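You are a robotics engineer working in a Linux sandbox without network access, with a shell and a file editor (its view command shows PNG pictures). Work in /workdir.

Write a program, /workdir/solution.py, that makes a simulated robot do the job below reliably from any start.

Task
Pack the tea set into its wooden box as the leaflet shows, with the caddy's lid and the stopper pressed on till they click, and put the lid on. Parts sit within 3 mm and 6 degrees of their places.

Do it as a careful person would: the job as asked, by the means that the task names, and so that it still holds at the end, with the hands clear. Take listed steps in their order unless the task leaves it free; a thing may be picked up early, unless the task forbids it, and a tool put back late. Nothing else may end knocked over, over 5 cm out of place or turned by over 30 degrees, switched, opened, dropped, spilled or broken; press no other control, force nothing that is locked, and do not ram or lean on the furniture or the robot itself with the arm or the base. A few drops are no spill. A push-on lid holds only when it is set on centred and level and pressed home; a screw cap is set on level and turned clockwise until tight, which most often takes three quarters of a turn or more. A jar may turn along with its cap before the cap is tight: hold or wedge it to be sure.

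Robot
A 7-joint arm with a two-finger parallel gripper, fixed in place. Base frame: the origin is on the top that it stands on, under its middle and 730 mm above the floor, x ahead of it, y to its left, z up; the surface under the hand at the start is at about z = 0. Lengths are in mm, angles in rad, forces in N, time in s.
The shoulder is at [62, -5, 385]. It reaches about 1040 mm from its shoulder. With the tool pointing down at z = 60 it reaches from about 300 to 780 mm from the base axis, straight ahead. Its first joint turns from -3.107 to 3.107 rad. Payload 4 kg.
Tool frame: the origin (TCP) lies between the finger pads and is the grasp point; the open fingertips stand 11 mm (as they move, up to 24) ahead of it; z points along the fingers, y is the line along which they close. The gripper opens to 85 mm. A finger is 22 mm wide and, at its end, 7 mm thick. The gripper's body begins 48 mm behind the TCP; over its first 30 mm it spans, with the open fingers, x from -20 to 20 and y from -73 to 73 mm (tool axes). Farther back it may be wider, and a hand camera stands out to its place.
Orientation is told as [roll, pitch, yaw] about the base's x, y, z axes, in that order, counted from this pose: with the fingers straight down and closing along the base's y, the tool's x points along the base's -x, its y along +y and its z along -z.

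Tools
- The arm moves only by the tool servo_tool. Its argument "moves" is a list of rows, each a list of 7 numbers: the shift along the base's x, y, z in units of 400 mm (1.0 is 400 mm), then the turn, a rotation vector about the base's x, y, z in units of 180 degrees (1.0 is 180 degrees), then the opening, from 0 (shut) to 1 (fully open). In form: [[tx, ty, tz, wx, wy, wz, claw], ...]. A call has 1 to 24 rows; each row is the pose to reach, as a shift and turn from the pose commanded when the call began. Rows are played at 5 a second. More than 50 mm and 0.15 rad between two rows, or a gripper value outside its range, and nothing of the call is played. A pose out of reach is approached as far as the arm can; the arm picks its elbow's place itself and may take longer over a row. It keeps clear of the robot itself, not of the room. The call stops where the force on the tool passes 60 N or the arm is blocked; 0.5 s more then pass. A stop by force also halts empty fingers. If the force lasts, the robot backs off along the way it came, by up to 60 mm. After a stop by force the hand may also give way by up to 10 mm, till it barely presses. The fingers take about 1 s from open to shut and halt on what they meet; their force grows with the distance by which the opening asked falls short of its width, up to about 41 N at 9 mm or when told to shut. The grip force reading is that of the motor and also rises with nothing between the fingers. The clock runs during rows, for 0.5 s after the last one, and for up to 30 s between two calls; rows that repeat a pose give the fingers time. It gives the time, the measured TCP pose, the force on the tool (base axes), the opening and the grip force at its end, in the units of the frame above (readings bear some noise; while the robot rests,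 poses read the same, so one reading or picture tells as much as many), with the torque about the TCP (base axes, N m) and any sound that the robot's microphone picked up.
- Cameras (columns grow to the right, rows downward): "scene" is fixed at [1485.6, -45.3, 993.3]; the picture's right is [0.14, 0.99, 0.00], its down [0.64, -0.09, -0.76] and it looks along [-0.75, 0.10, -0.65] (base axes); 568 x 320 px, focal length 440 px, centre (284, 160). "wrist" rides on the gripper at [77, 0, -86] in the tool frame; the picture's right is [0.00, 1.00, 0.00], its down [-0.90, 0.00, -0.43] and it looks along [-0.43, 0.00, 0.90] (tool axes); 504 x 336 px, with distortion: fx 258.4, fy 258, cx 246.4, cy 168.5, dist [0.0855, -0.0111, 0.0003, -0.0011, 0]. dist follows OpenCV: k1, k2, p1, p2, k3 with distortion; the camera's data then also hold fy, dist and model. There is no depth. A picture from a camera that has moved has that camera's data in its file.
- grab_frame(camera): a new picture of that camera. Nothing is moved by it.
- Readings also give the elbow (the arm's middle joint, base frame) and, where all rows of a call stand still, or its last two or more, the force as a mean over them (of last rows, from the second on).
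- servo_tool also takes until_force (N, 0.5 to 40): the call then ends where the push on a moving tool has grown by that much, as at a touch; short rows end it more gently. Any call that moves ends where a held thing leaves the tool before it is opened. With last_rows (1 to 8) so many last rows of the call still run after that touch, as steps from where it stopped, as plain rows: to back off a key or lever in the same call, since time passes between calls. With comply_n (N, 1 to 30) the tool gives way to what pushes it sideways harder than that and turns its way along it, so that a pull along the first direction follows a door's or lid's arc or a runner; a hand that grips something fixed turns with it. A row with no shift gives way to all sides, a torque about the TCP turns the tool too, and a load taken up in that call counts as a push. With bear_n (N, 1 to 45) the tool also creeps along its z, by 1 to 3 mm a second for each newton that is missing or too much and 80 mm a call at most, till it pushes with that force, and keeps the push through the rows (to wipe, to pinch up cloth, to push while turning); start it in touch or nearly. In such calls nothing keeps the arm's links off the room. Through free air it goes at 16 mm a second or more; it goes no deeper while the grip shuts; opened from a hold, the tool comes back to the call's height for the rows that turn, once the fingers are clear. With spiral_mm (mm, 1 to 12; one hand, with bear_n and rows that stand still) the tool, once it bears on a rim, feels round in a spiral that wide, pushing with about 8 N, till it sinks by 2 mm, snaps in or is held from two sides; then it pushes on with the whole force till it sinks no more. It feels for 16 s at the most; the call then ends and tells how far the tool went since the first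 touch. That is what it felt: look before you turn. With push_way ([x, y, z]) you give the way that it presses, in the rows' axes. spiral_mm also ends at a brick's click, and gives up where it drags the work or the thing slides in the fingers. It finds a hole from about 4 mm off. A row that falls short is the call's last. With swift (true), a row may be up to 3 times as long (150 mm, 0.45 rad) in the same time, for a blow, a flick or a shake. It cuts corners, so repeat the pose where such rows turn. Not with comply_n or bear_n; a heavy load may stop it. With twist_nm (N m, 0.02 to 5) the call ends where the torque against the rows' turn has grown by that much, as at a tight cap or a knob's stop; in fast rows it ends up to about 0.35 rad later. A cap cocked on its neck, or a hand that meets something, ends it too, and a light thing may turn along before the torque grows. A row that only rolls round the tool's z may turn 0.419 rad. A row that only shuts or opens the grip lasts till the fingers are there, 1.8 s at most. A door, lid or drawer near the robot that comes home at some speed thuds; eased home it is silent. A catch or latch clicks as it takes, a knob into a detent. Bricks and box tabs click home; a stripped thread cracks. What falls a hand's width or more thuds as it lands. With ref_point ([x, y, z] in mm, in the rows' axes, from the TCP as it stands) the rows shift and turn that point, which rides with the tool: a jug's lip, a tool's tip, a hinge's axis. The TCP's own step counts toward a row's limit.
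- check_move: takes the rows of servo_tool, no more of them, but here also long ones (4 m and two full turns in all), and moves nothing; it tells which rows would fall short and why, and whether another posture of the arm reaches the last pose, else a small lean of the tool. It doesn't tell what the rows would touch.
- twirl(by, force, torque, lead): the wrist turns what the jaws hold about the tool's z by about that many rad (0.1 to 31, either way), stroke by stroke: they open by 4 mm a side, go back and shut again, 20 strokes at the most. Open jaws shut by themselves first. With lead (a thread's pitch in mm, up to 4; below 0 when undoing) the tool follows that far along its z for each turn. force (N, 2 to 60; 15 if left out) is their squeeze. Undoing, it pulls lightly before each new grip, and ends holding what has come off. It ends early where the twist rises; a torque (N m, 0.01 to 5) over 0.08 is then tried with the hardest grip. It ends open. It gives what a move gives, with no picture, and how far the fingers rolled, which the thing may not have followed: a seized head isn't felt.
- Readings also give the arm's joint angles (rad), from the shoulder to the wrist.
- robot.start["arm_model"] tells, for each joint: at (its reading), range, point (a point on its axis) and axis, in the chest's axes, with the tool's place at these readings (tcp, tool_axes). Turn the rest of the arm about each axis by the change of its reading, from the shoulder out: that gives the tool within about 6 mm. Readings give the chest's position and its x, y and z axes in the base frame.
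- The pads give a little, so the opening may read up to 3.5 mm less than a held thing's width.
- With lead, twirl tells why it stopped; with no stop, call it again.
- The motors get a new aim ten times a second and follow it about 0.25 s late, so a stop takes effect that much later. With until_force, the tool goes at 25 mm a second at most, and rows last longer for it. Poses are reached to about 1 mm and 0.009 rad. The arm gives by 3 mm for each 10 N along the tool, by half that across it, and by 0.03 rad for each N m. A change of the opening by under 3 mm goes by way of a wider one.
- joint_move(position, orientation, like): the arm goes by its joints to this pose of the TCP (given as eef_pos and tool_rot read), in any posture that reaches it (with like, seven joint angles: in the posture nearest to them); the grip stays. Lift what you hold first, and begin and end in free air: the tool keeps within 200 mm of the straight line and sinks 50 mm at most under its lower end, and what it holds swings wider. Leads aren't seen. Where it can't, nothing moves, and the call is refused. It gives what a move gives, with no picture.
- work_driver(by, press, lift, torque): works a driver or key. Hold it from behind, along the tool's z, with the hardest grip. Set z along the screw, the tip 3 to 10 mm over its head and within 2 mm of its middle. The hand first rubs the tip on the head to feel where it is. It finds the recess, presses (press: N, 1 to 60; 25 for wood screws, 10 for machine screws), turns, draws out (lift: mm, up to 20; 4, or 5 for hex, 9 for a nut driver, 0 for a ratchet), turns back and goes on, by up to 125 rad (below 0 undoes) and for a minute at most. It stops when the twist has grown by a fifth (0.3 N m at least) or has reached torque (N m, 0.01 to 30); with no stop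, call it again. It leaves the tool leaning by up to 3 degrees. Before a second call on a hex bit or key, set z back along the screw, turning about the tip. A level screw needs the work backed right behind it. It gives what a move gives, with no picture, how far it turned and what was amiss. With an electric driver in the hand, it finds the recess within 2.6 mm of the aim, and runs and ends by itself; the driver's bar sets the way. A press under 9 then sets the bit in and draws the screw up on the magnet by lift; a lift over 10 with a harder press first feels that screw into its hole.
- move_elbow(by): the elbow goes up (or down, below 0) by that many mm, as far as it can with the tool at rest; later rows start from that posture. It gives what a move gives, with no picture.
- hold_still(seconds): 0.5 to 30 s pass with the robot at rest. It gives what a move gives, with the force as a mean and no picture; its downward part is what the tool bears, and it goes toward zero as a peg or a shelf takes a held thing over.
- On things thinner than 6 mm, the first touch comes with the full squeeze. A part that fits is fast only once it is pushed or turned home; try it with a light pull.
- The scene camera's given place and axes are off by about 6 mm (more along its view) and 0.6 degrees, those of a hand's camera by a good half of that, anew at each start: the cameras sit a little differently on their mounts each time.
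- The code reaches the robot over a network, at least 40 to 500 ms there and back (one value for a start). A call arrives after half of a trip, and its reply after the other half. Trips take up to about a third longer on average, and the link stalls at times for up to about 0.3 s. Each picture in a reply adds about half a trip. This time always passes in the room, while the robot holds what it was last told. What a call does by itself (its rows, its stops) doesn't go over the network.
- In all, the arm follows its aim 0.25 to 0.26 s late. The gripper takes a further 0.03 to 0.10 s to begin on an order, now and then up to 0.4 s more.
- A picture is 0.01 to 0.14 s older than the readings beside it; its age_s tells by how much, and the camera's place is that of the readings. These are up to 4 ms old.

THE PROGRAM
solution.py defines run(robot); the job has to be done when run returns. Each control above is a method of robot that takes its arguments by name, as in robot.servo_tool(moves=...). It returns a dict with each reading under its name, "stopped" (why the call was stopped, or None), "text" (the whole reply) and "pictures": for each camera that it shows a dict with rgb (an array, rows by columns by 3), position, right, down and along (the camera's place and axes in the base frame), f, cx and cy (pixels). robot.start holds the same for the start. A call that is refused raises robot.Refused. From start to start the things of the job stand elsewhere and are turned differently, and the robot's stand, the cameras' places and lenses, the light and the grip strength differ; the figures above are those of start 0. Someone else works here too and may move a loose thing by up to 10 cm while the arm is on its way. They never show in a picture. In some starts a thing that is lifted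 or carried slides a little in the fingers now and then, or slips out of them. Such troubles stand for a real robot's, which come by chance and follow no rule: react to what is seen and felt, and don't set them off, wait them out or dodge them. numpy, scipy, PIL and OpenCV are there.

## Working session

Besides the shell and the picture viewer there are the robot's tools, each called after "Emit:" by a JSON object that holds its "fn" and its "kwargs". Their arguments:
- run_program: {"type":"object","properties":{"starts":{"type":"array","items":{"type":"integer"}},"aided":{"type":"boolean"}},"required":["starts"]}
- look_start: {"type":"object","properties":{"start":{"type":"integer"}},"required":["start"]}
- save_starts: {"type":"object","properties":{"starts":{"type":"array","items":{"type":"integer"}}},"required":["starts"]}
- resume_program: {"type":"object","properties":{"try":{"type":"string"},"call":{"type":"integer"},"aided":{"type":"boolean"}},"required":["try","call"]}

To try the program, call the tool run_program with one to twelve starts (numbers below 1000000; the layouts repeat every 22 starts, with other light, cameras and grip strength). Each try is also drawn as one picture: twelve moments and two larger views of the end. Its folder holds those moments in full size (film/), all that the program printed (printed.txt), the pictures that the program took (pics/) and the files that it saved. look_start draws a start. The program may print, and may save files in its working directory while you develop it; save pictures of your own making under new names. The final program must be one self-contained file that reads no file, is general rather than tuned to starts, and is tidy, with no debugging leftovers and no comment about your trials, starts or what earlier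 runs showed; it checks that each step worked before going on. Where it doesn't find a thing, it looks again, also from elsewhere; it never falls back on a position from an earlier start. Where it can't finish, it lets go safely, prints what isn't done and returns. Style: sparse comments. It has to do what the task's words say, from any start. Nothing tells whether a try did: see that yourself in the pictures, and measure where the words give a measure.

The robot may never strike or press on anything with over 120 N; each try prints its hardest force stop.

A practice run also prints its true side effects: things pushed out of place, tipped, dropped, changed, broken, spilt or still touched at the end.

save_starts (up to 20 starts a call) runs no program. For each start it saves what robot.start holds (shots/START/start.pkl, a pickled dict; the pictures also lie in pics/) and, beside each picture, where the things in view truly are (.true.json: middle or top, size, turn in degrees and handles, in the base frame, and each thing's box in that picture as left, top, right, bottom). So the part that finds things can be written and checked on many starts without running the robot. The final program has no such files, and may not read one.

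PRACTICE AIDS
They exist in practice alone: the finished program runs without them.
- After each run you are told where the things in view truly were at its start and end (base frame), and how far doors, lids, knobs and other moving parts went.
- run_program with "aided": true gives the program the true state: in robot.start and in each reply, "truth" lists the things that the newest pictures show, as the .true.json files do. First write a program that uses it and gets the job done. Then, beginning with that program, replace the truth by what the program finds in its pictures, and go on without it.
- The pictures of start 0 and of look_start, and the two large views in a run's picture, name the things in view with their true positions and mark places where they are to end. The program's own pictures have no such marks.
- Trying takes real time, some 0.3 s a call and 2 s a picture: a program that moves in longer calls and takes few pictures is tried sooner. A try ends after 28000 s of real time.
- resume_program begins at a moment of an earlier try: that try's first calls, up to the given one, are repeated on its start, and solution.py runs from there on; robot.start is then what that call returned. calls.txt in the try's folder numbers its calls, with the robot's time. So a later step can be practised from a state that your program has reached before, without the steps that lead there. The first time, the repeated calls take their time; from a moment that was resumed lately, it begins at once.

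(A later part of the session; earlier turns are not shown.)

View /workdir/tmp/m.png

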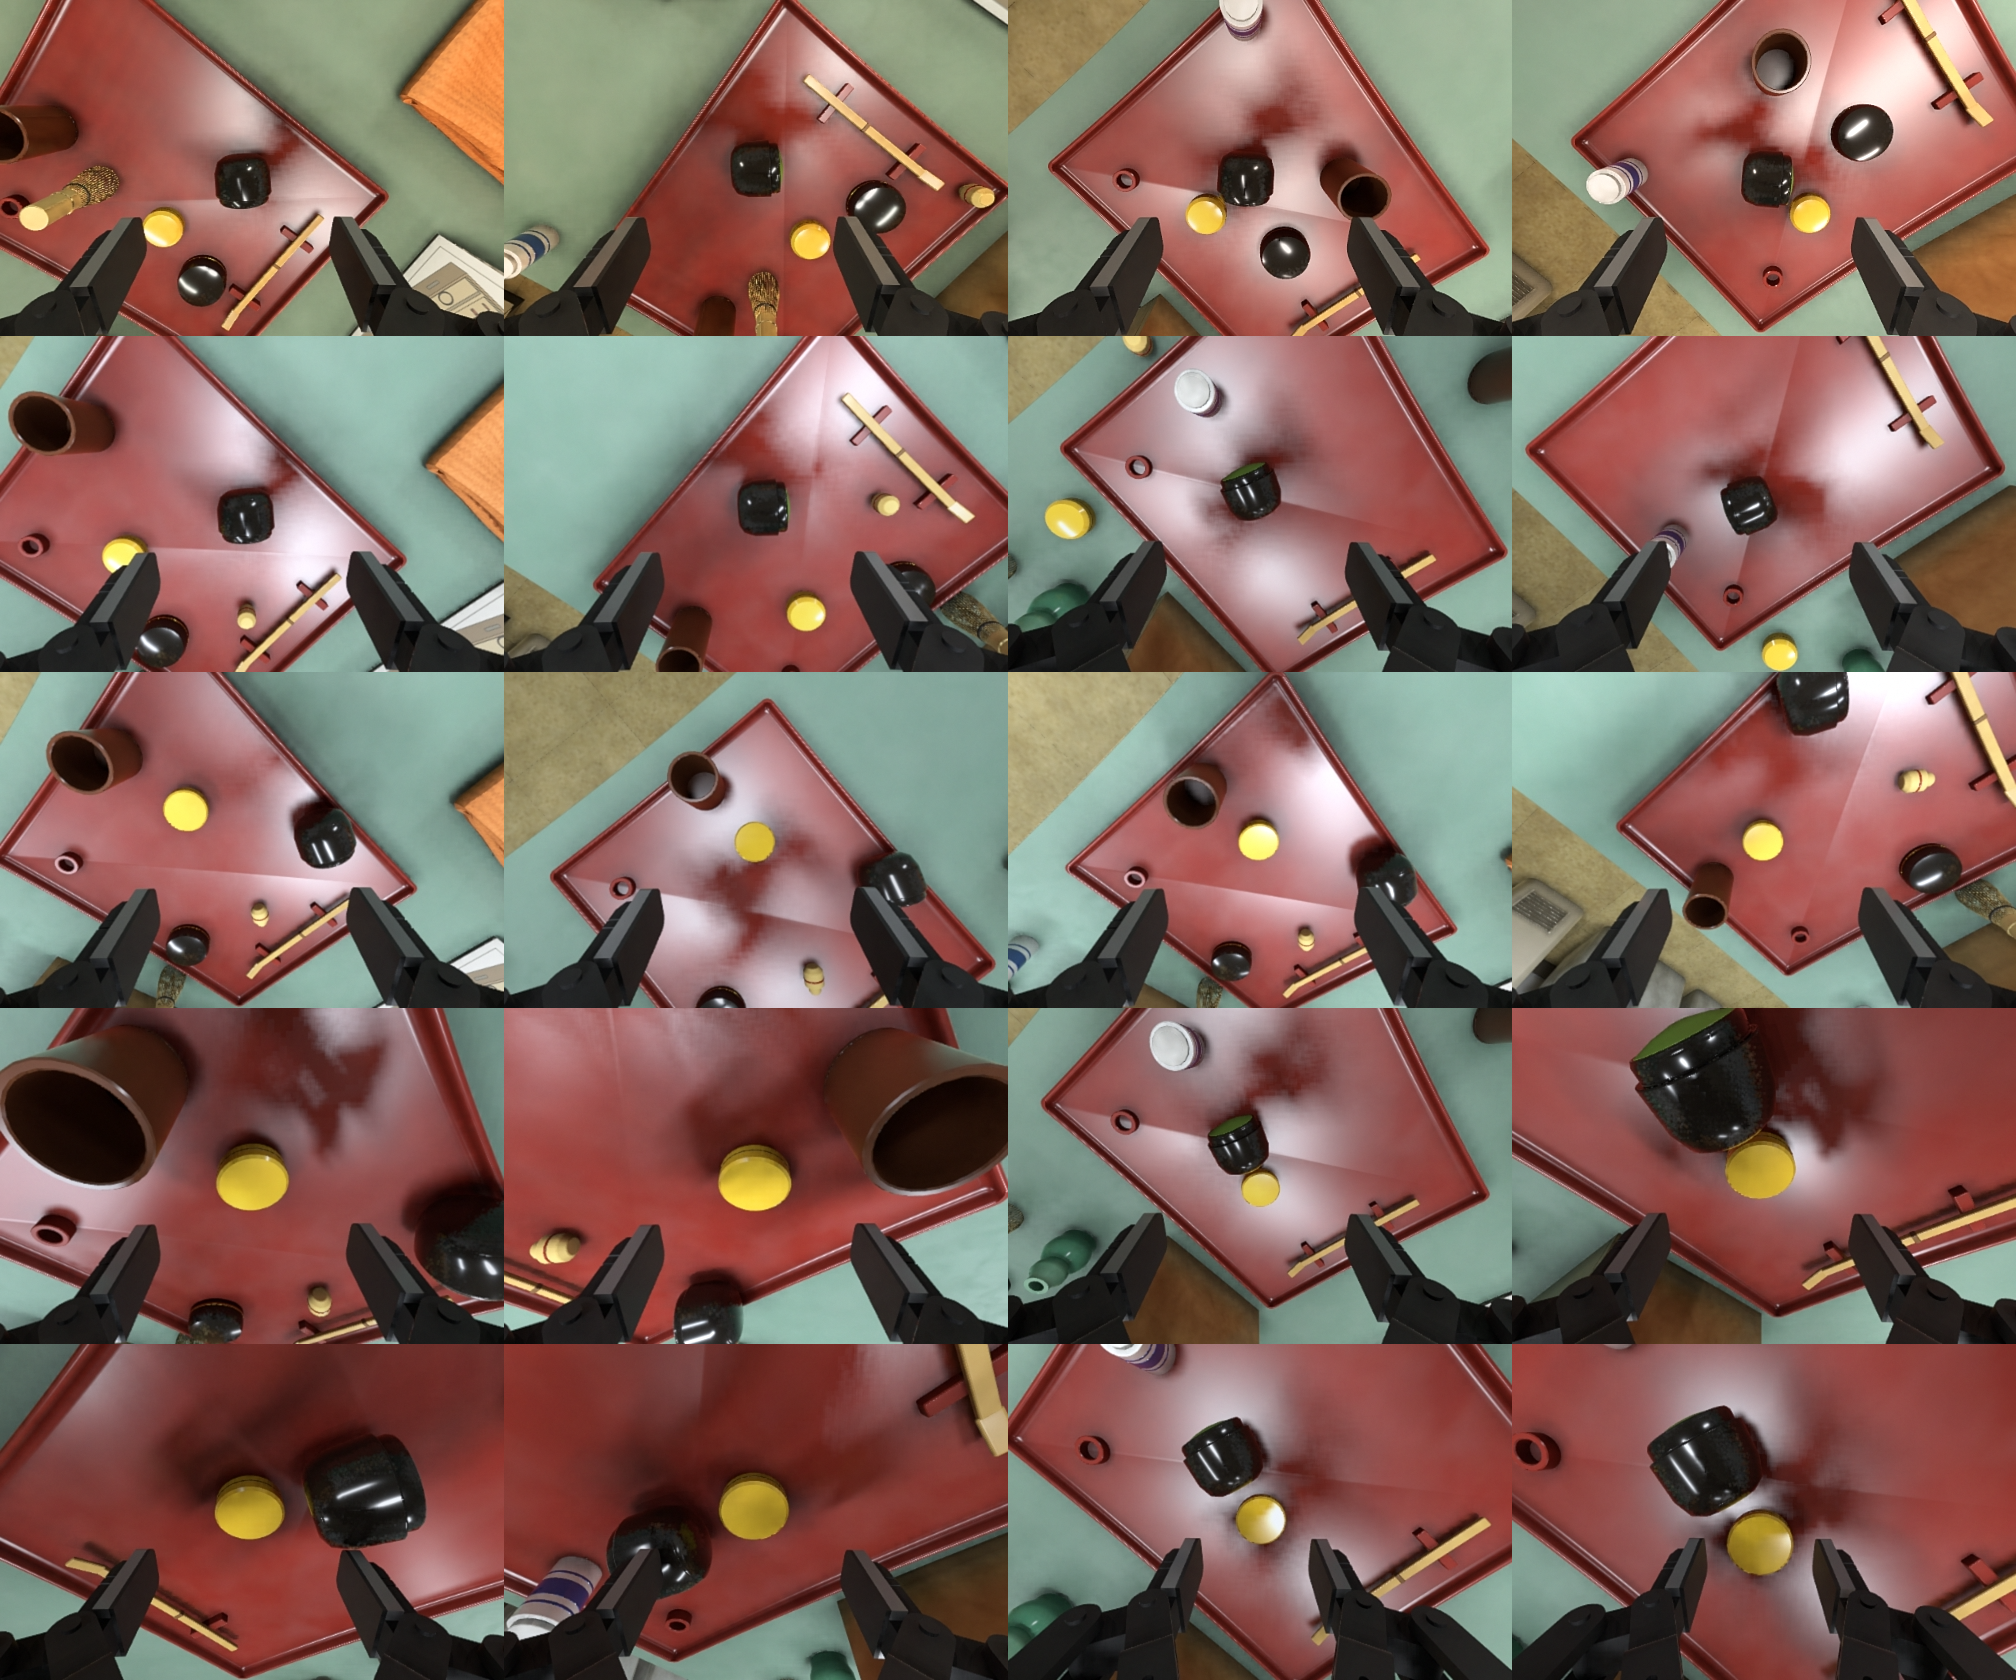

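```bash
cd /workdir; ls; ls src; wc -l src/*
```

```text
__pycache__
build.sh
lib0.py
old
pics
runs
shots
solution.py
src
start0
strip.py
tmp
a_base.py
b_shapes.py
c_view.py
d_find.py
e_arm.py
f_plan.py
g_look.py
h_pack.py
z_dev.py
z_drop.py
   119 src/a_base.py
   199 src/b_shapes.py
   230 src/c_view.py
   136 src/d_find.py
   299 src/e_arm.py
   306 src/f_plan.py
   265 src/g_look.py
   415 src/h_pack.py
    61 src/z_dev.py
    43 src/z_drop.py
  2073 total
```

```bash
cd /workdir; cat src/a_base.py src/b_shapes.py src/c_view.py
```

```text
"""Packs the travelling tea set into its box, step by step as its leaflet shows.

All things are found by fitting their known outlines to the hand camera's pictures.
Poses are 4 x 4 matrices in the base frame; a part's origin is the middle of its foot.
"""
import copy
from collections import namedtuple
from contextlib import suppress

import cv2
import numpy as np
from scipy.spatial.transform import Rotation

PI = np.pi
UP = np.array([0.0, 0.0, 1.0])
RED_TRAY_FLOOR, SCOOP_RESTS = 4.0, 8.0


class Trouble(Exception):
    """A step did not work out this time."""


# ---------------------------------------------------------------- geometry

def shift(x=0.0, y=0.0, z=0.0):
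    pose = np.eye(4)
    pose[:3, 3] = x, y, z
    return pose


def turn(x=0.0, y=0.0, z=0.0):
    pose = np.eye(4)
    pose[:3, :3] = cv2.Rodrigues(np.array([x, y, z], float))[0]
    return pose


def inverse(pose):
    return np.linalg.inv(pose)


def apply(pose, points):
    return points @ pose[:3, :3].T + pose[:3, 3]


def rotvec(matrix):
    return Rotation.from_matrix(matrix[:3, :3]).as_rotvec()


def norm(vectors):
    return np.linalg.norm(vectors, axis=-1)


def unit(vectors):
    return vectors / (norm(vectors)[..., None] + 1e-12)


def wrap(angle):
    return (angle + PI) % (2 * PI) - PI


def yaw_of(pose):
    return np.arctan2(-pose[0, 1], pose[1, 1])


def lean_of(pose):
    return np.arccos(np.clip(pose[2, 2], -1, 1))


def raised(pose, height):
    return shift(z=height) @ pose


def nudged(pose, step):
    """The pose shifted by step[:3] and turned about its own origin by step[3:]."""
    result = turn(*step[3:6]) @ pose
    result[:3, 3] = pose[:3, 3] + step[:3]
    return result


def step_between(start, end):
    return np.r_[end[:3, 3] - start[:3, 3], rotvec(end[:3, :3] @ start[:3, :3].T)]


def segment(a, b, spacing=12.0):
    """Points along an edge, each as position and direction."""
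    a, b = np.array(a, float), np.array(b, float)
    count = max(2, int(norm(b - a) / spacing))
    along = (np.arange(count)[:, None] + 0.5) / count
    return np.c_[a + along * (b - a), np.tile(unit(b - a), (count, 1))]


def circle(radius, z, x=0.0, y=0.0, count=32):
    angle = np.arange(count) * 2 * PI / count
    cos, sin, zero = np.cos(angle), np.sin(angle), np.zeros(count)
    return np.c_[x + radius * cos, y + radius * sin, z + zero, -sin, cos, zero]


def rectangle(a, b, z, spacing=12.0):
    corners = [(-a, -b, z), (a, -b, z), (a, b, z), (-a, b, z)]
    return np.vstack([segment(corners[i - 1], corners[i], spacing) for i in range(4)])


def faces(edges, eye):
    """Which points of an anticlockwise level outline have their outer side toward the eye."""
    return (eye[0] - edges[:, 0]) * edges[:, 4] - (eye[1] - edges[:, 1]) * edges[:, 3] > 0


def block_distance(points, low, high):
    low, high = np.array(low, float), np.array(high, float)
    beyond = np.abs(points - (low + high) / 2) - (high - low) / 2
    return norm(np.maximum(beyond, 0)) + np.minimum(beyond.max(-1), 0)


def block_points(low, high, spacing):
    axes = [np.linspace(a, b, max(2, int(np.ceil((b - a) / spacing)) + 1)) for a, b in zip(low, high)]
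    points = np.stack(np.meshgrid(*axes), -1).reshape(-1, 3)
    return points[block_distance(points, low, high) > -1e-6]


# ---------------------------------------------------------------- the things

class Round:
    """A turned part. Its outline is given as (radius, height) from the foot up."""
    spins = True

    def __init__(self, name, outline, rings=(), hollow=None):
        self.name = name
        self.outline = np.array(outline, float)
        self.rings = rings
        self.hollow = hollow
        self.radius, self.height = self.outline.max(0)
        closed = np.vstack([(0, 0), self.outline, (0, self.height)])
        self.run = unit(np.diff(closed, axis=0))
        self.normal = np.c_[self.run[:, 1], -self.run[:, 0]]
        self.circles = [circle(r, z, count=int(np.clip(1.5 * r, 20, 48))) for r, z in self.outline]
        heights = np.linspace(0, self.height, int(self.height / 8) + 2)
        self.points = np.vstack([circle(self.radius_at(z), z, count=16)[:, :3] for z in heights])
        tipped = [turn(y=angle) @ shift(z=-self.height / 2) for angle in np.radians(np.arange(35, 110))]
        depths = [-apply(pose, np.vstack(self.circles)[:, :3])[:, 2].min() for pose in tipped]
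        depth, stable = min((depths[i], i) for i in range(1, len(depths) - 1) if depths[i] == min(depths[i - 1:i + 2]))
        self.lying = raised(tipped[stable], depth)

    def radius_at(self, z):
        return np.interp(z, self.outline[:, 1], self.outline[:, 0], left=0, right=0)

    def hides(self, points, eye):
        steps = np.arange(1.5, self.height + 2 * self.radius, 2.0)
        ray = points[:, None] + steps[None, :, None] * unit(eye - points)[:, None]
        return (norm(ray[..., :2]) < self.radius_at(ray[..., 2]) - 0.3).any(1)

    def edges(self, eye):
        found = []
        for i, (ring, (radius, z)) in enumerate(zip(self.circles, self.outline)):
            sight = np.c_[ring[:, :2] @ eye[:2] / radius - radius, np.full(len(ring), eye[2] - z)]
            found.append(ring[(sight @ self.normal[i] > 0) != (sight @ self.normal[i + 1] > 0)])
        away, bearing = norm(eye[:2]) + 1e-6, np.arctan2(eye[1], eye[0])
        for i, (low, high) in enumerate(zip(self.outline, self.outline[1:]), 1):
            (out, up), (dr, dz) = self.normal[i], self.run[i]
            cos = (out * low[0] - up * (eye[2] - low[1])) / (out * away + 1e-9)
            if abs(cos) < 1:
                count = max(1, int(norm(high - low) * away / norm(eye) / 3))
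                r, z = (low + (np.arange(count)[:, None] + 0.5) / count * (high - low)).T
                for angle in bearing + np.arccos(cos) * np.array([-1, 1]):
                    c, s = np.cos(angle), np.sin(angle)
                    found.append(np.c_[r * c, r * s, z, np.tile((dr * c, dr * s, dz), (count, 1))])
        found += [circle(r, z, count=int(np.clip(1.5 * r, 16, 48))) for r, z in self.rings]
        found = np.vstack(found)
        return found[~self.hides(found[:, :3], eye)]

    def distance(self, points):
        r, z = norm(points[..., :2]), points[..., 2]
        level = np.clip(z, 0, self.height)
        side, end = r - self.radius_at(level), np.abs(z - level)
        if self.hollow is not None:
            inner = np.interp(level, *np.array(self.hollow).T[::-1], left=-50)
            side = np.maximum(side, inner - r)
        return np.where(end > 0, np.hypot(np.maximum(side, 0), end), side)


class Joinery:
    """A thing made of blocks, each given by two opposite corners."""
    spins = False
    blocks = ()

    def __init__(self):
        self.points = np.vstack([block_points(low, high, 20) for low, high in self.blocks])
        self.radius = norm(self.points[:, :2]).max()
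        self.height = self.points[:, 2].max()

    def distance(self, points):
        return np.min([block_distance(points, low, high) for low, high in self.blocks], axis=0)


class Box(Joinery):
    """The name plate is on the -y side."""
    name = "box"
    RIM, LEDGE, LINING, FLOOR = 134.0, 100.0, 16.0, 8.0
    WELLS = {"bowl": (-51, 0, 22.8), "napkin tube": (21, 44, 15.9),
             "gourd": (74, 38, 20.3), "whisk tube": (74, -38, 21.9)}
    blocks = [((-120, -85, 0), (120, 85, LINING)),
              ((-120, -85, 0), (-112, 85, RIM)), ((112, -85, 0), (120, 85, RIM)),
              ((-120, -85, 0), (120, -77, RIM)), ((-120, 77, 0), (120, 85, RIM)),
              ((-112, -77, 90), (-107, 77, LEDGE)), ((107, -77, 90), (112, 77, LEDGE))]

    def hides(self, points, eye):
        rise = (self.RIM - points[:, 2]) / (eye[2] - points[:, 2])
        crossing = points + rise[:, None] * (eye - points)
        inside = (np.abs(points[:, :2]) < (113, 78)).all(1) & (rise > 0)
        return inside & (np.abs(crossing[:, :2]) > (108, 74)).any(1)

    def edges(self, eye):
        found = [rectangle(119.8, 84.7, self.RIM), rectangle(112, 77, self.RIM)]
        for x, y, radius in self.WELLS.values():
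            mouth, foot = (circle(radius, z, x, y, 20) for z in (self.LINING - 0.8, self.FLOOR + 1))
            found += [mouth[faces(mouth, eye)], foot[~faces(foot, eye)]]
        found = np.vstack(found)
        return found[~self.hides(found[:, :3], eye)]


class InnerTray(Joinery):
    """The ring for the incense case is on the -y side, the rests for the scoop on the +y side."""
    name = "inner tray"
    RING, RESTS, FLOOR, NOTCH = -39.0, 38.0, 4.0, 11.0
    blocks = [((-111, -76, 0), (111, 76, FLOOR)), ((-111, -6, 0), (111, 6, 25)),
              ((-111, -76, 0), (-107, 76, 25)), ((107, -76, 0), (111, 76, 25)),
              ((-111, -76, 0), (111, -72, 25)), ((-111, 72, 0), (111, 76, 25)),
              ((-49, 27, 0), (-41, 49, 15)), ((41, 27, 0), (49, 49, 15))]

    def edges(self, eye):
        outer, inner = rectangle(110.6, 75.6, 25), rectangle(106.8, 71.8, 25)
        bar = np.vstack([segment((-100, -5.6, 24.7), (100, -5.6, 24.7)),
                         segment((100, 5.6, 24.7), (-100, 5.6, 24.7))])
        rings = [circle(radius, 6.0, y=self.RING, count=24) for radius in (20.9, 24.1)]
        return np.vstack([outer, inner, bar] + rings)


class BoxLid(Joinery):
    name = "box lid"
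    PLUG, TOP = 6.0, 13.0
    blocks = [((-120, -85, PLUG), (120, 85, TOP)), ((-111, -76, 0), (111, 76, PLUG)),
              ((-12, -12, TOP), (12, 12, 33))]
    knob = Round("knob", [(13.8, 0), (13.8, 16), (11, 20)])

    def edges(self, eye):
        top, under = rectangle(119.3, 84.3, self.TOP), rectangle(119.3, 84.3, self.PLUG + 1.2)
        knob = self.knob.edges(eye - self.TOP * UP) + (0, 0, self.TOP, 0, 0, 0)
        return np.vstack([top[~faces(top, eye)], under[faces(under, eye)], knob])


class Scoop(Joinery):
    """The upturned tip is at +x."""
    name = "scoop"
    blocks = [((-81, -4, 0), (62, 4, 3)), ((62, -5, 0), (82, 5, 9))]

    def edges(self, eye):
        found = [segment((-81, -4, 2), (-81, 4, 2), 2), segment((82, -5, 7.5), (82, 5, 7.5), 2)]
        found += [segment((x, -3.5, 3), (x, 3.5, 3), 2) for x in (-10.5, -7.5)]
        for side in (-1, 1):
            z = 0.5 if side * eye[1] > 4 else 2.7
            found += [segment((-80, 4 * side, z), (60, 4 * side, z), 6),
                      segment((63, 5 * side, z), (81, 5 * side, z + 5.5), 5)]
        return np.vstack(found)


class Leaflet(Joinery):
    """A card on an easel; it faces -y."""
    name = "leaflet"
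    blocks = [((-212, -97 + 25 * i, 0), (212, 97, 44.5 * (i + 1))) for i in range(6)]

    def edges(self, eye):
        corners = [(-210, -97, 6), (210, -97, 6), (210, 57, 263), (-210, 57, 263)]
        return np.vstack([segment(corners[i - 1], corners[i], 20) for i in range(4)])


class RedTray(Joinery):
    """Only its rim and its fittings count as blocks."""

    def __init__(self, name, a, b, fittings=()):
        self.name, self.half = name, (a, b)
        self.blocks = [((-a, -b, 0), (6 - a, b, 14)), ((a - 6, -b, 0), (a, b, 14)),
                       ((-a, -b, 0), (a, 6 - b, 14)), ((-a, b - 6, 0), (a, b, 14)), *fittings]
        super().__init__()

    def edges(self, eye):
        a, b = self.half
        top, foot = rectangle(a - 0.3, b - 0.3, 12.3, 15), rectangle(a - 6.5, b - 6.5, RED_TRAY_FLOOR, 30)
        return np.vstack([top, foot[~faces(foot, eye)]])


class Stand(Joinery):
    """The robot's own plate, column and pole."""
    name = "stand"
    blocks = [((-115, -125, 62), (112, 232, 102)), ((-110, -110, 0), (110, 110, 62)),
              ((5, -55, 0), (115, 55, 440)), ((-105, 145, 0), (-35, 215, 900))]


BOX, TRAY, LID, SCOOP, LEAFLET, STAND = Box(), InnerTray(), BoxLid(), Scoop(), Leaflet(), Stand()
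LID_TRAY = RedTray("lid tray", 140, 190)
# The rests for the scoop are at its +y end, a small ring is at the other.
UTENSIL_TRAY = RedTray("utensil tray", 140, 170, [((-49, 118, 0), (-41, 142, 15)), ((41, 118, 0), (49, 142, 15)),
                                                  ((85, -125, 0), (105, -105, 14))])
BOWL = Round("bowl", [(22, 0), (22, 8), (33, 11), (42.4, 20.4), (48.3, 32.2), (50.4, 46), (50.9, 62.5)],
             rings=[(47.3, 62.6), (50.9, 62.6)], hollow=[(20, 11), (32, 15), (40, 23), (45, 34), (47, 46), (47.3, 62)])
CADDY = Round("caddy", [(19, 0), (24.2, 4.8), (25.8, 14), (25.9, 30), (23.1, 30.1), (23, 41.8)], rings=[(21, 41.9)])
CADDY_LID = Round("caddy lid", [(25.3, 0), (25.1, 12.7), (23.8, 17.1), (17.4, 19.3), (5.4, 20.3)])
NAPKIN = Round("napkin tube", [(14.8, 0), (15, 45.5), (12, 45.6), (12, 50), (5, 52)],
               rings=[(15.2, 20.1), (15.2, 31.8), (15, 45.6)])
GOURD = Round("gourd", [(19.2, 0), (19.5, 8), (21.8, 14), (22.5, 20), (20.9, 27), (16.5, 34), (11.1, 38.8),
                        (15.3, 43.8), (16, 49), (14.6, 54), (10.5, 59), (10.5, 63.2)],
              rings=[(6.3, 63.3), (10.5, 63.3)])
STOPPER = Round("stopper", [(5.4, 0), (5.5, 6.9), (9.4, 7), (9.4, 21.6), (6.6, 24.7)],
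                rings=[(9.5, 21.5), (9.6, 12.2), (9.6, 14.2)])
TUBE = Round("whisk tube", [(20.7, 0), (20.9, 57.8)], rings=[(17.9, 57.9)], hollow=[(18, 3), (18, 58)])
WHISK = Round("whisk", [(12, 0), (16, 4.6), (16.6, 12), (15.2, 24), (11.1, 38), (9.3, 47), (9, 85.2)],
              rings=[(9, 85.3)])
INCENSE = Round("incense case", [(18.7, 0), (19.9, 2), (20, 12.7), (17.4, 15.8), (8, 17)], rings=[(20.1, 12.5)])


# ---------------------------------------------------------------- the hand

MOUNT = shift(76.8, 0, -86.5) @ turn(y=np.radians(-25.5)) @ turn(z=PI / 2)
FULL_OPENING = 85.0


def tip_ahead(width):
    """How far the fingertips stand ahead of the TCP; they swing on 57.5 mm links."""
    return np.sqrt(57.5 ** 2 - (width / 2 - 5.7) ** 2) - 33.0


def finger_parts(width):
    """One finger as convex pieces, each a cloud of points in the tool frame."""
    pad, tip = width / 2, tip_ahead(width)
    swing = np.arcsin(37 / 57.5) - np.arcsin((pad - 5.7) / 57.5) - 0.119
    knuckle = (30.6 + 31.7 * np.cos(swing), -83.5 + 31.7 * np.sin(swing))
    inner, outer = (pad + 7.5, tip - 44.5), (pad + 25.5, tip - 51)

    def link(a, b, half_width, radius):
        rod = np.array([(0, *a), (0, *b)])
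        rod = rod[0] + np.linspace(0, 1, 5)[:, None] * (rod[1] - rod[0])
        ring = circle(radius, 0, count=6)[:, [2, 0, 1]]
        return np.vstack([(rod[:, None] + ring + (x, 0, 0)).reshape(-1, 3) for x in (-half_width, half_width)])

    return [block_points((-11, pad, tip - 37.5), (11, pad + 7, tip), 7.5),
            link((pad + 7.5, tip - 21), inner, 7.5, 6), link((pad + 8, tip - 33), outer, 7.5, 6),
            link(outer, knuckle, 13.5, 6), link(inner, (13.2, -77.5), 19.5, 6)]


def hand_points(width):
    finger = np.vstack(finger_parts(width))
    body = [block_points((-20, -43, -95), (20, 43, -62), 20), block_points((55, -15, -115), (93, 15, -81), 20),
            block_points((-55, -18, -128), (-20, 18, -83), 18), block_points((30, -48, -175), (78, 48, -135), 25)]
    body += [circle(42, z, count=12)[:, :3] for z in (-110, -140, -170, -200)]
    body += [circle(55, z, count=10)[:, :3] for z in (-240, -280, -320, -360)]
    return np.vstack([finger, finger * (1, -1, 1)] + body)


# ---------------------------------------------------------------- pictures

class View:
    """A picture with its camera. `error` is how the camera sits off its given place."""

    def __init__(self, picture, width=None, error=np.eye(4)):
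        self.image = cv2.GaussianBlur(picture["rgb"].astype(np.float32), (0, 0), 0.6)
        self.roots = np.sqrt(self.image + 10)
        red, green, blue = cv2.split(np.log(self.image + 12))
        self.hues = cv2.merge([red - green, blue - green, (red + green + blue) / 3])
        self.size = np.array(self.image.shape[1::-1])
        self.focal = np.array([picture["f"], picture.get("fy", picture["f"])])
        self.centre = np.array([picture["cx"], picture["cy"]])
        self.dist = np.array(picture.get("dist", np.zeros(5)), float)
        self.given = shift(*picture["position"])
        axes = np.column_stack([picture["right"], picture["down"], picture["along"]])
        self.given[:3, :3] = Rotation.from_matrix(axes).as_matrix()
        self.tool = self.given @ inverse(MOUNT)
        self.width = width
        self.correct(error)

    def correct(self, error):
        self.pose = self.given @ error
        self.eye = self.pose[:3, 3]
        self.clear = np.zeros(self.image.shape[:2], np.uint8)
        self.clear[4:-4, 4:-4] = 1
        if self.width is not None:
            for piece in finger_parts(self.width):
                for side in (-1, 1):
                    self.cover(apply(self.tool, piece * (1, side, 1)))

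    def cover(self, points):
        """Marks what a convex thing hides."""
        local = (points - self.eye) @ self.pose[:3, :3]
        local[:, 2] = np.maximum(local[:, 2], 10)
        hull = cv2.convexHull(np.round(self.pixels(local)).astype(np.int32))
        cv2.fillConvexPoly(self.clear, hull, 0)
        cv2.polylines(self.clear, [hull], True, 0, 7)

    def without(self, clouds):
        """The same picture with these things masked."""
        view = copy.copy(self)
        view.clear = self.clear.copy()
        for points in clouds:
            view.cover(points)
        return view

    def pixels(self, local):
        depth = np.maximum(local[..., 2], 1e-3)
        x, y = np.clip(local[..., 0] / depth, -1.8, 1.8), np.clip(local[..., 1] / depth, -1.8, 1.8)
        k1, k2, p1, p2, k3 = self.dist
        r2 = x * x + y * y
        gain = 1 + r2 * (k1 + r2 * (k2 + r2 * k3))
        return self.centre + self.focal * np.stack([x * gain + 2 * p1 * x * y + p2 * (r2 + 2 * x * x),
                                                    y * gain + 2 * p2 * x * y + p1 * (r2 + 2 * y * y)], -1)

    def project(self, points):
        return self.pixels((points - self.eye) @ self.pose[:3, :3])

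    @staticmethod
    def sample(pixels, image):
        return cv2.remap(image, pixels.astype(np.float32), None, cv2.INTER_LINEAR)

    def shows(self, pixels):
        column, row = np.moveaxis(np.clip(np.round(pixels), 0, self.size - 1).astype(int), -1, 0)
        return self.clear[row, column] > 0

    def share(self, shape, pose):
        """How much of the shape is in view."""
        return self.shows(self.project(apply(pose, shape.points))).mean()

    def outline(self, shape, pose):
        """The shape's edge points in view, with their pixels and the edges' normals there."""
        edges = shape.edges(apply(inverse(pose), self.eye))
        points = apply(pose, edges[:, :3])
        pixels = self.project(points)
        along = unit(self.project(points + 0.2 * edges[:, 3:] @ pose[:3, :3].T) - pixels)
        seen = self.shows(pixels)
        return points[seen], pixels[seen], along[seen, ::-1] * (1, -1)

    def nearest_edges(self, pixels, normals, reach):
        """For each pixel, how far along its normal the picture's edge lies, and how strong it is."""
        steps = np.arange(-reach - 1, reach + 1.01, 0.5)
        line = pixels[:, None] + steps[None, :, None] * normals[:, None]
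        sideways = (normals[:, ::-1] * (1, -1))[:, None]
        colour = sum(self.sample(line + k * sideways, self.roots) for k in (-1, 0, 1)) / 3
        slope, steps = norm(colour[:, 2:] - colour[:, :-2]), steps[1:-1]
        peak = (slope[:, 1:-1] >= slope[:, :-2]) & (slope[:, 1:-1] > slope[:, 2:])
        rows = np.arange(len(pixels))
        best = np.argmax(peak * slope[:, 1:-1] * np.exp(-0.7 * (steps[1:-1] / reach) ** 2), 1) + 1
        before, top, after = slope[rows, best - 1], slope[rows, best], slope[rows, best + 1]
        between = 0.25 * (before - after) / np.minimum(before - 2 * top + after, -1e-6)
        return steps[best] + np.clip(between, -0.5, 0.5), top * peak[rows, best - 1]


def edge_evidence(view, shape, pose, reach):
    """Offsets of the picture's edges from the shape's, their weights, and how motion changes them."""
    points, pixels, normals = view.outline(shape, pose)
    if not len(points):
        return points, np.zeros(0), np.zeros(0), np.zeros((0, 3))
    offsets, strength = view.nearest_edges(pixels, normals, reach)
    gradient = np.stack([((view.project(points + 0.1 * axis) - pixels) * normals).sum(1) * 10
                         for axis in np.eye(3)], 1)
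    return points, offsets, np.clip((strength - 0.1) / 0.5, 0, 1), gradient


def robust_solve(jacobian, offsets, weights, scale, slack, moved):
    """Least squares that discounts outliers and keeps moved + step within about slack."""
    step = np.zeros(len(slack))
    for _ in range(5):
        w = weights / (1 + ((offsets - jacobian @ step) / scale) ** 2) / 1.5
        step = np.linalg.solve((jacobian.T * w) @ jacobian + np.diag(slack ** -2.0),
                               (jacobian.T * w) @ offsets - moved / slack ** 2)
    return step


def fit(views, shape, pose, slack, axes=None, reaches=(5, 3.5, 2.5, 1.5, 1.5)):
    """Refines a pose. Slack is its uncertainty along and about the given axes (else level ones at its foot).

    Also gives the share of the outline that the pictures bear out.
    """
    axes = shift(*pose[:3, 3]) if axes is None else axes
    slack, moved, start = np.array(slack, float), np.zeros(6), inverse(axes) @ pose
    for reach in reaches:
        evidence = [edge_evidence(view, shape, pose, reach) for view in views]
        points, offsets, weights, gradient = (np.concatenate(column) for column in zip(*evidence))
        if len(points) < 8:
            return pose, 0.0
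        gradient, lever = gradient @ axes[:3, :3], apply(inverse(axes), points) - moved[:3]
        jacobian = np.c_[gradient, np.cross(lever, gradient)]
        step = robust_solve(jacobian, offsets, weights, 0.3 * reach, slack, moved)
        moved = moved + step
        pose = axes @ nudged(np.eye(4), moved) @ start
    return pose, float(np.mean(np.sqrt(weights) * (np.abs(offsets - jacobian @ step) < 1)))


def edge_scores(view, shape, poses):
    """For many poses of like aspect: how much of the outline lies on edges, and how much is in view."""
    edges = shape.edges(apply(inverse(poses[0]), view.eye))
    edges = edges[::len(edges) // 120 + 1]
    turned = poses[:, :3, :3].transpose(0, 2, 1)
    points = edges[:, :3] @ turned + poses[:, None, :3, 3]
    pixels = view.project(points)
    along = 1.5 * unit(view.project(points + 0.2 * edges[:, 3:] @ turned) - pixels)
    across, lengthwise = (norm(view.sample(pixels + way, view.roots) - view.sample(pixels - way, view.roots))
                          for way in (along[..., ::-1] * (1, -1), along))
    seen = view.shows(pixels)
    return (np.tanh(np.maximum(across - lengthwise, 0)) * seen).sum(1), seen.sum(1)


def seek(views, shape, pose, spans, slack, axes=None, spacing=1.5):
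    """Like fit, but first tries all over a range of poses; spans are its half widths."""
    axes = shift(*pose[:3, 3]) if axes is None else axes
    lever = norm(apply(inverse(axes) @ pose, shape.points)).mean()
    sizes = spacing / np.array([1, 1, 1, lever, lever, lever])
    counts = np.round(np.array(spans) / sizes)
    cells = np.stack(np.meshgrid(*[np.arange(-n, n + 1) for n in counts]), -1).reshape(-1, 6)
    cells = cells[np.argsort(norm(cells))]
    motions = np.tile(np.eye(4), (len(cells), 1, 1))
    motions[:, :3, :3] = Rotation.from_rotvec(cells[:, 3:] * sizes[3:]).as_matrix()
    motions[:, :3, 3] = cells[:, :3] * sizes[:3]
    poses = axes @ motions @ inverse(axes) @ pose
    met, seen = np.sum([edge_scores(view, shape, poses) for view in views], 0)
    scores = met / (seen + 0.2 * seen.max() + 1)
    found = [fit(views, shape, pose, slack, axes)]
    for _ in range(4):
        best = np.argmax(scores)
        other, support = fit(views, shape, poses[best], slack, axes @ motions[best])
        found.append((other, support - 0.05))
        scores[norm(cells - cells[best]) < 2.5] = -1
    return max(found, key=lambda result: result[1])


def calibrate(views, box):
    """Finds the box's pose together with the error of the camera's mount."""
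    slack = np.array([20, 20, 0.2, 1e-4, 1e-4, 0.2, 4, 4, 4, 0.01, 0.01, 0.01])
    error, moved = inverse(views[0].given) @ views[0].pose, np.zeros(12)
    for reach in (9, 7, 5, 3.5, 2.5, 1.5, 1.5, 1.5):
        rows = []
        for view in views:
            points, offsets, weights, gradient = edge_evidence(view, BOX, box, reach)
            axes = view.pose[:3, :3]
            rows.append(np.c_[offsets, weights, gradient, np.cross(points - box[:3, 3], gradient),
                              -gradient @ axes, -np.cross(points - view.eye, gradient) @ axes])
        rows = np.vstack(rows)
        step = robust_solve(rows[:, 2:], rows[:, 0], rows[:, 1], 0.3 * reach, slack, moved)
        box, error, moved = nudged(box, step), error @ nudged(np.eye(4), step[6:]), moved + step
        for view in views:
            view.correct(error)
    return box, error, float(np.mean((rows[:, 1] > 0) & (np.abs(rows[:, 0]) < 1)))
```

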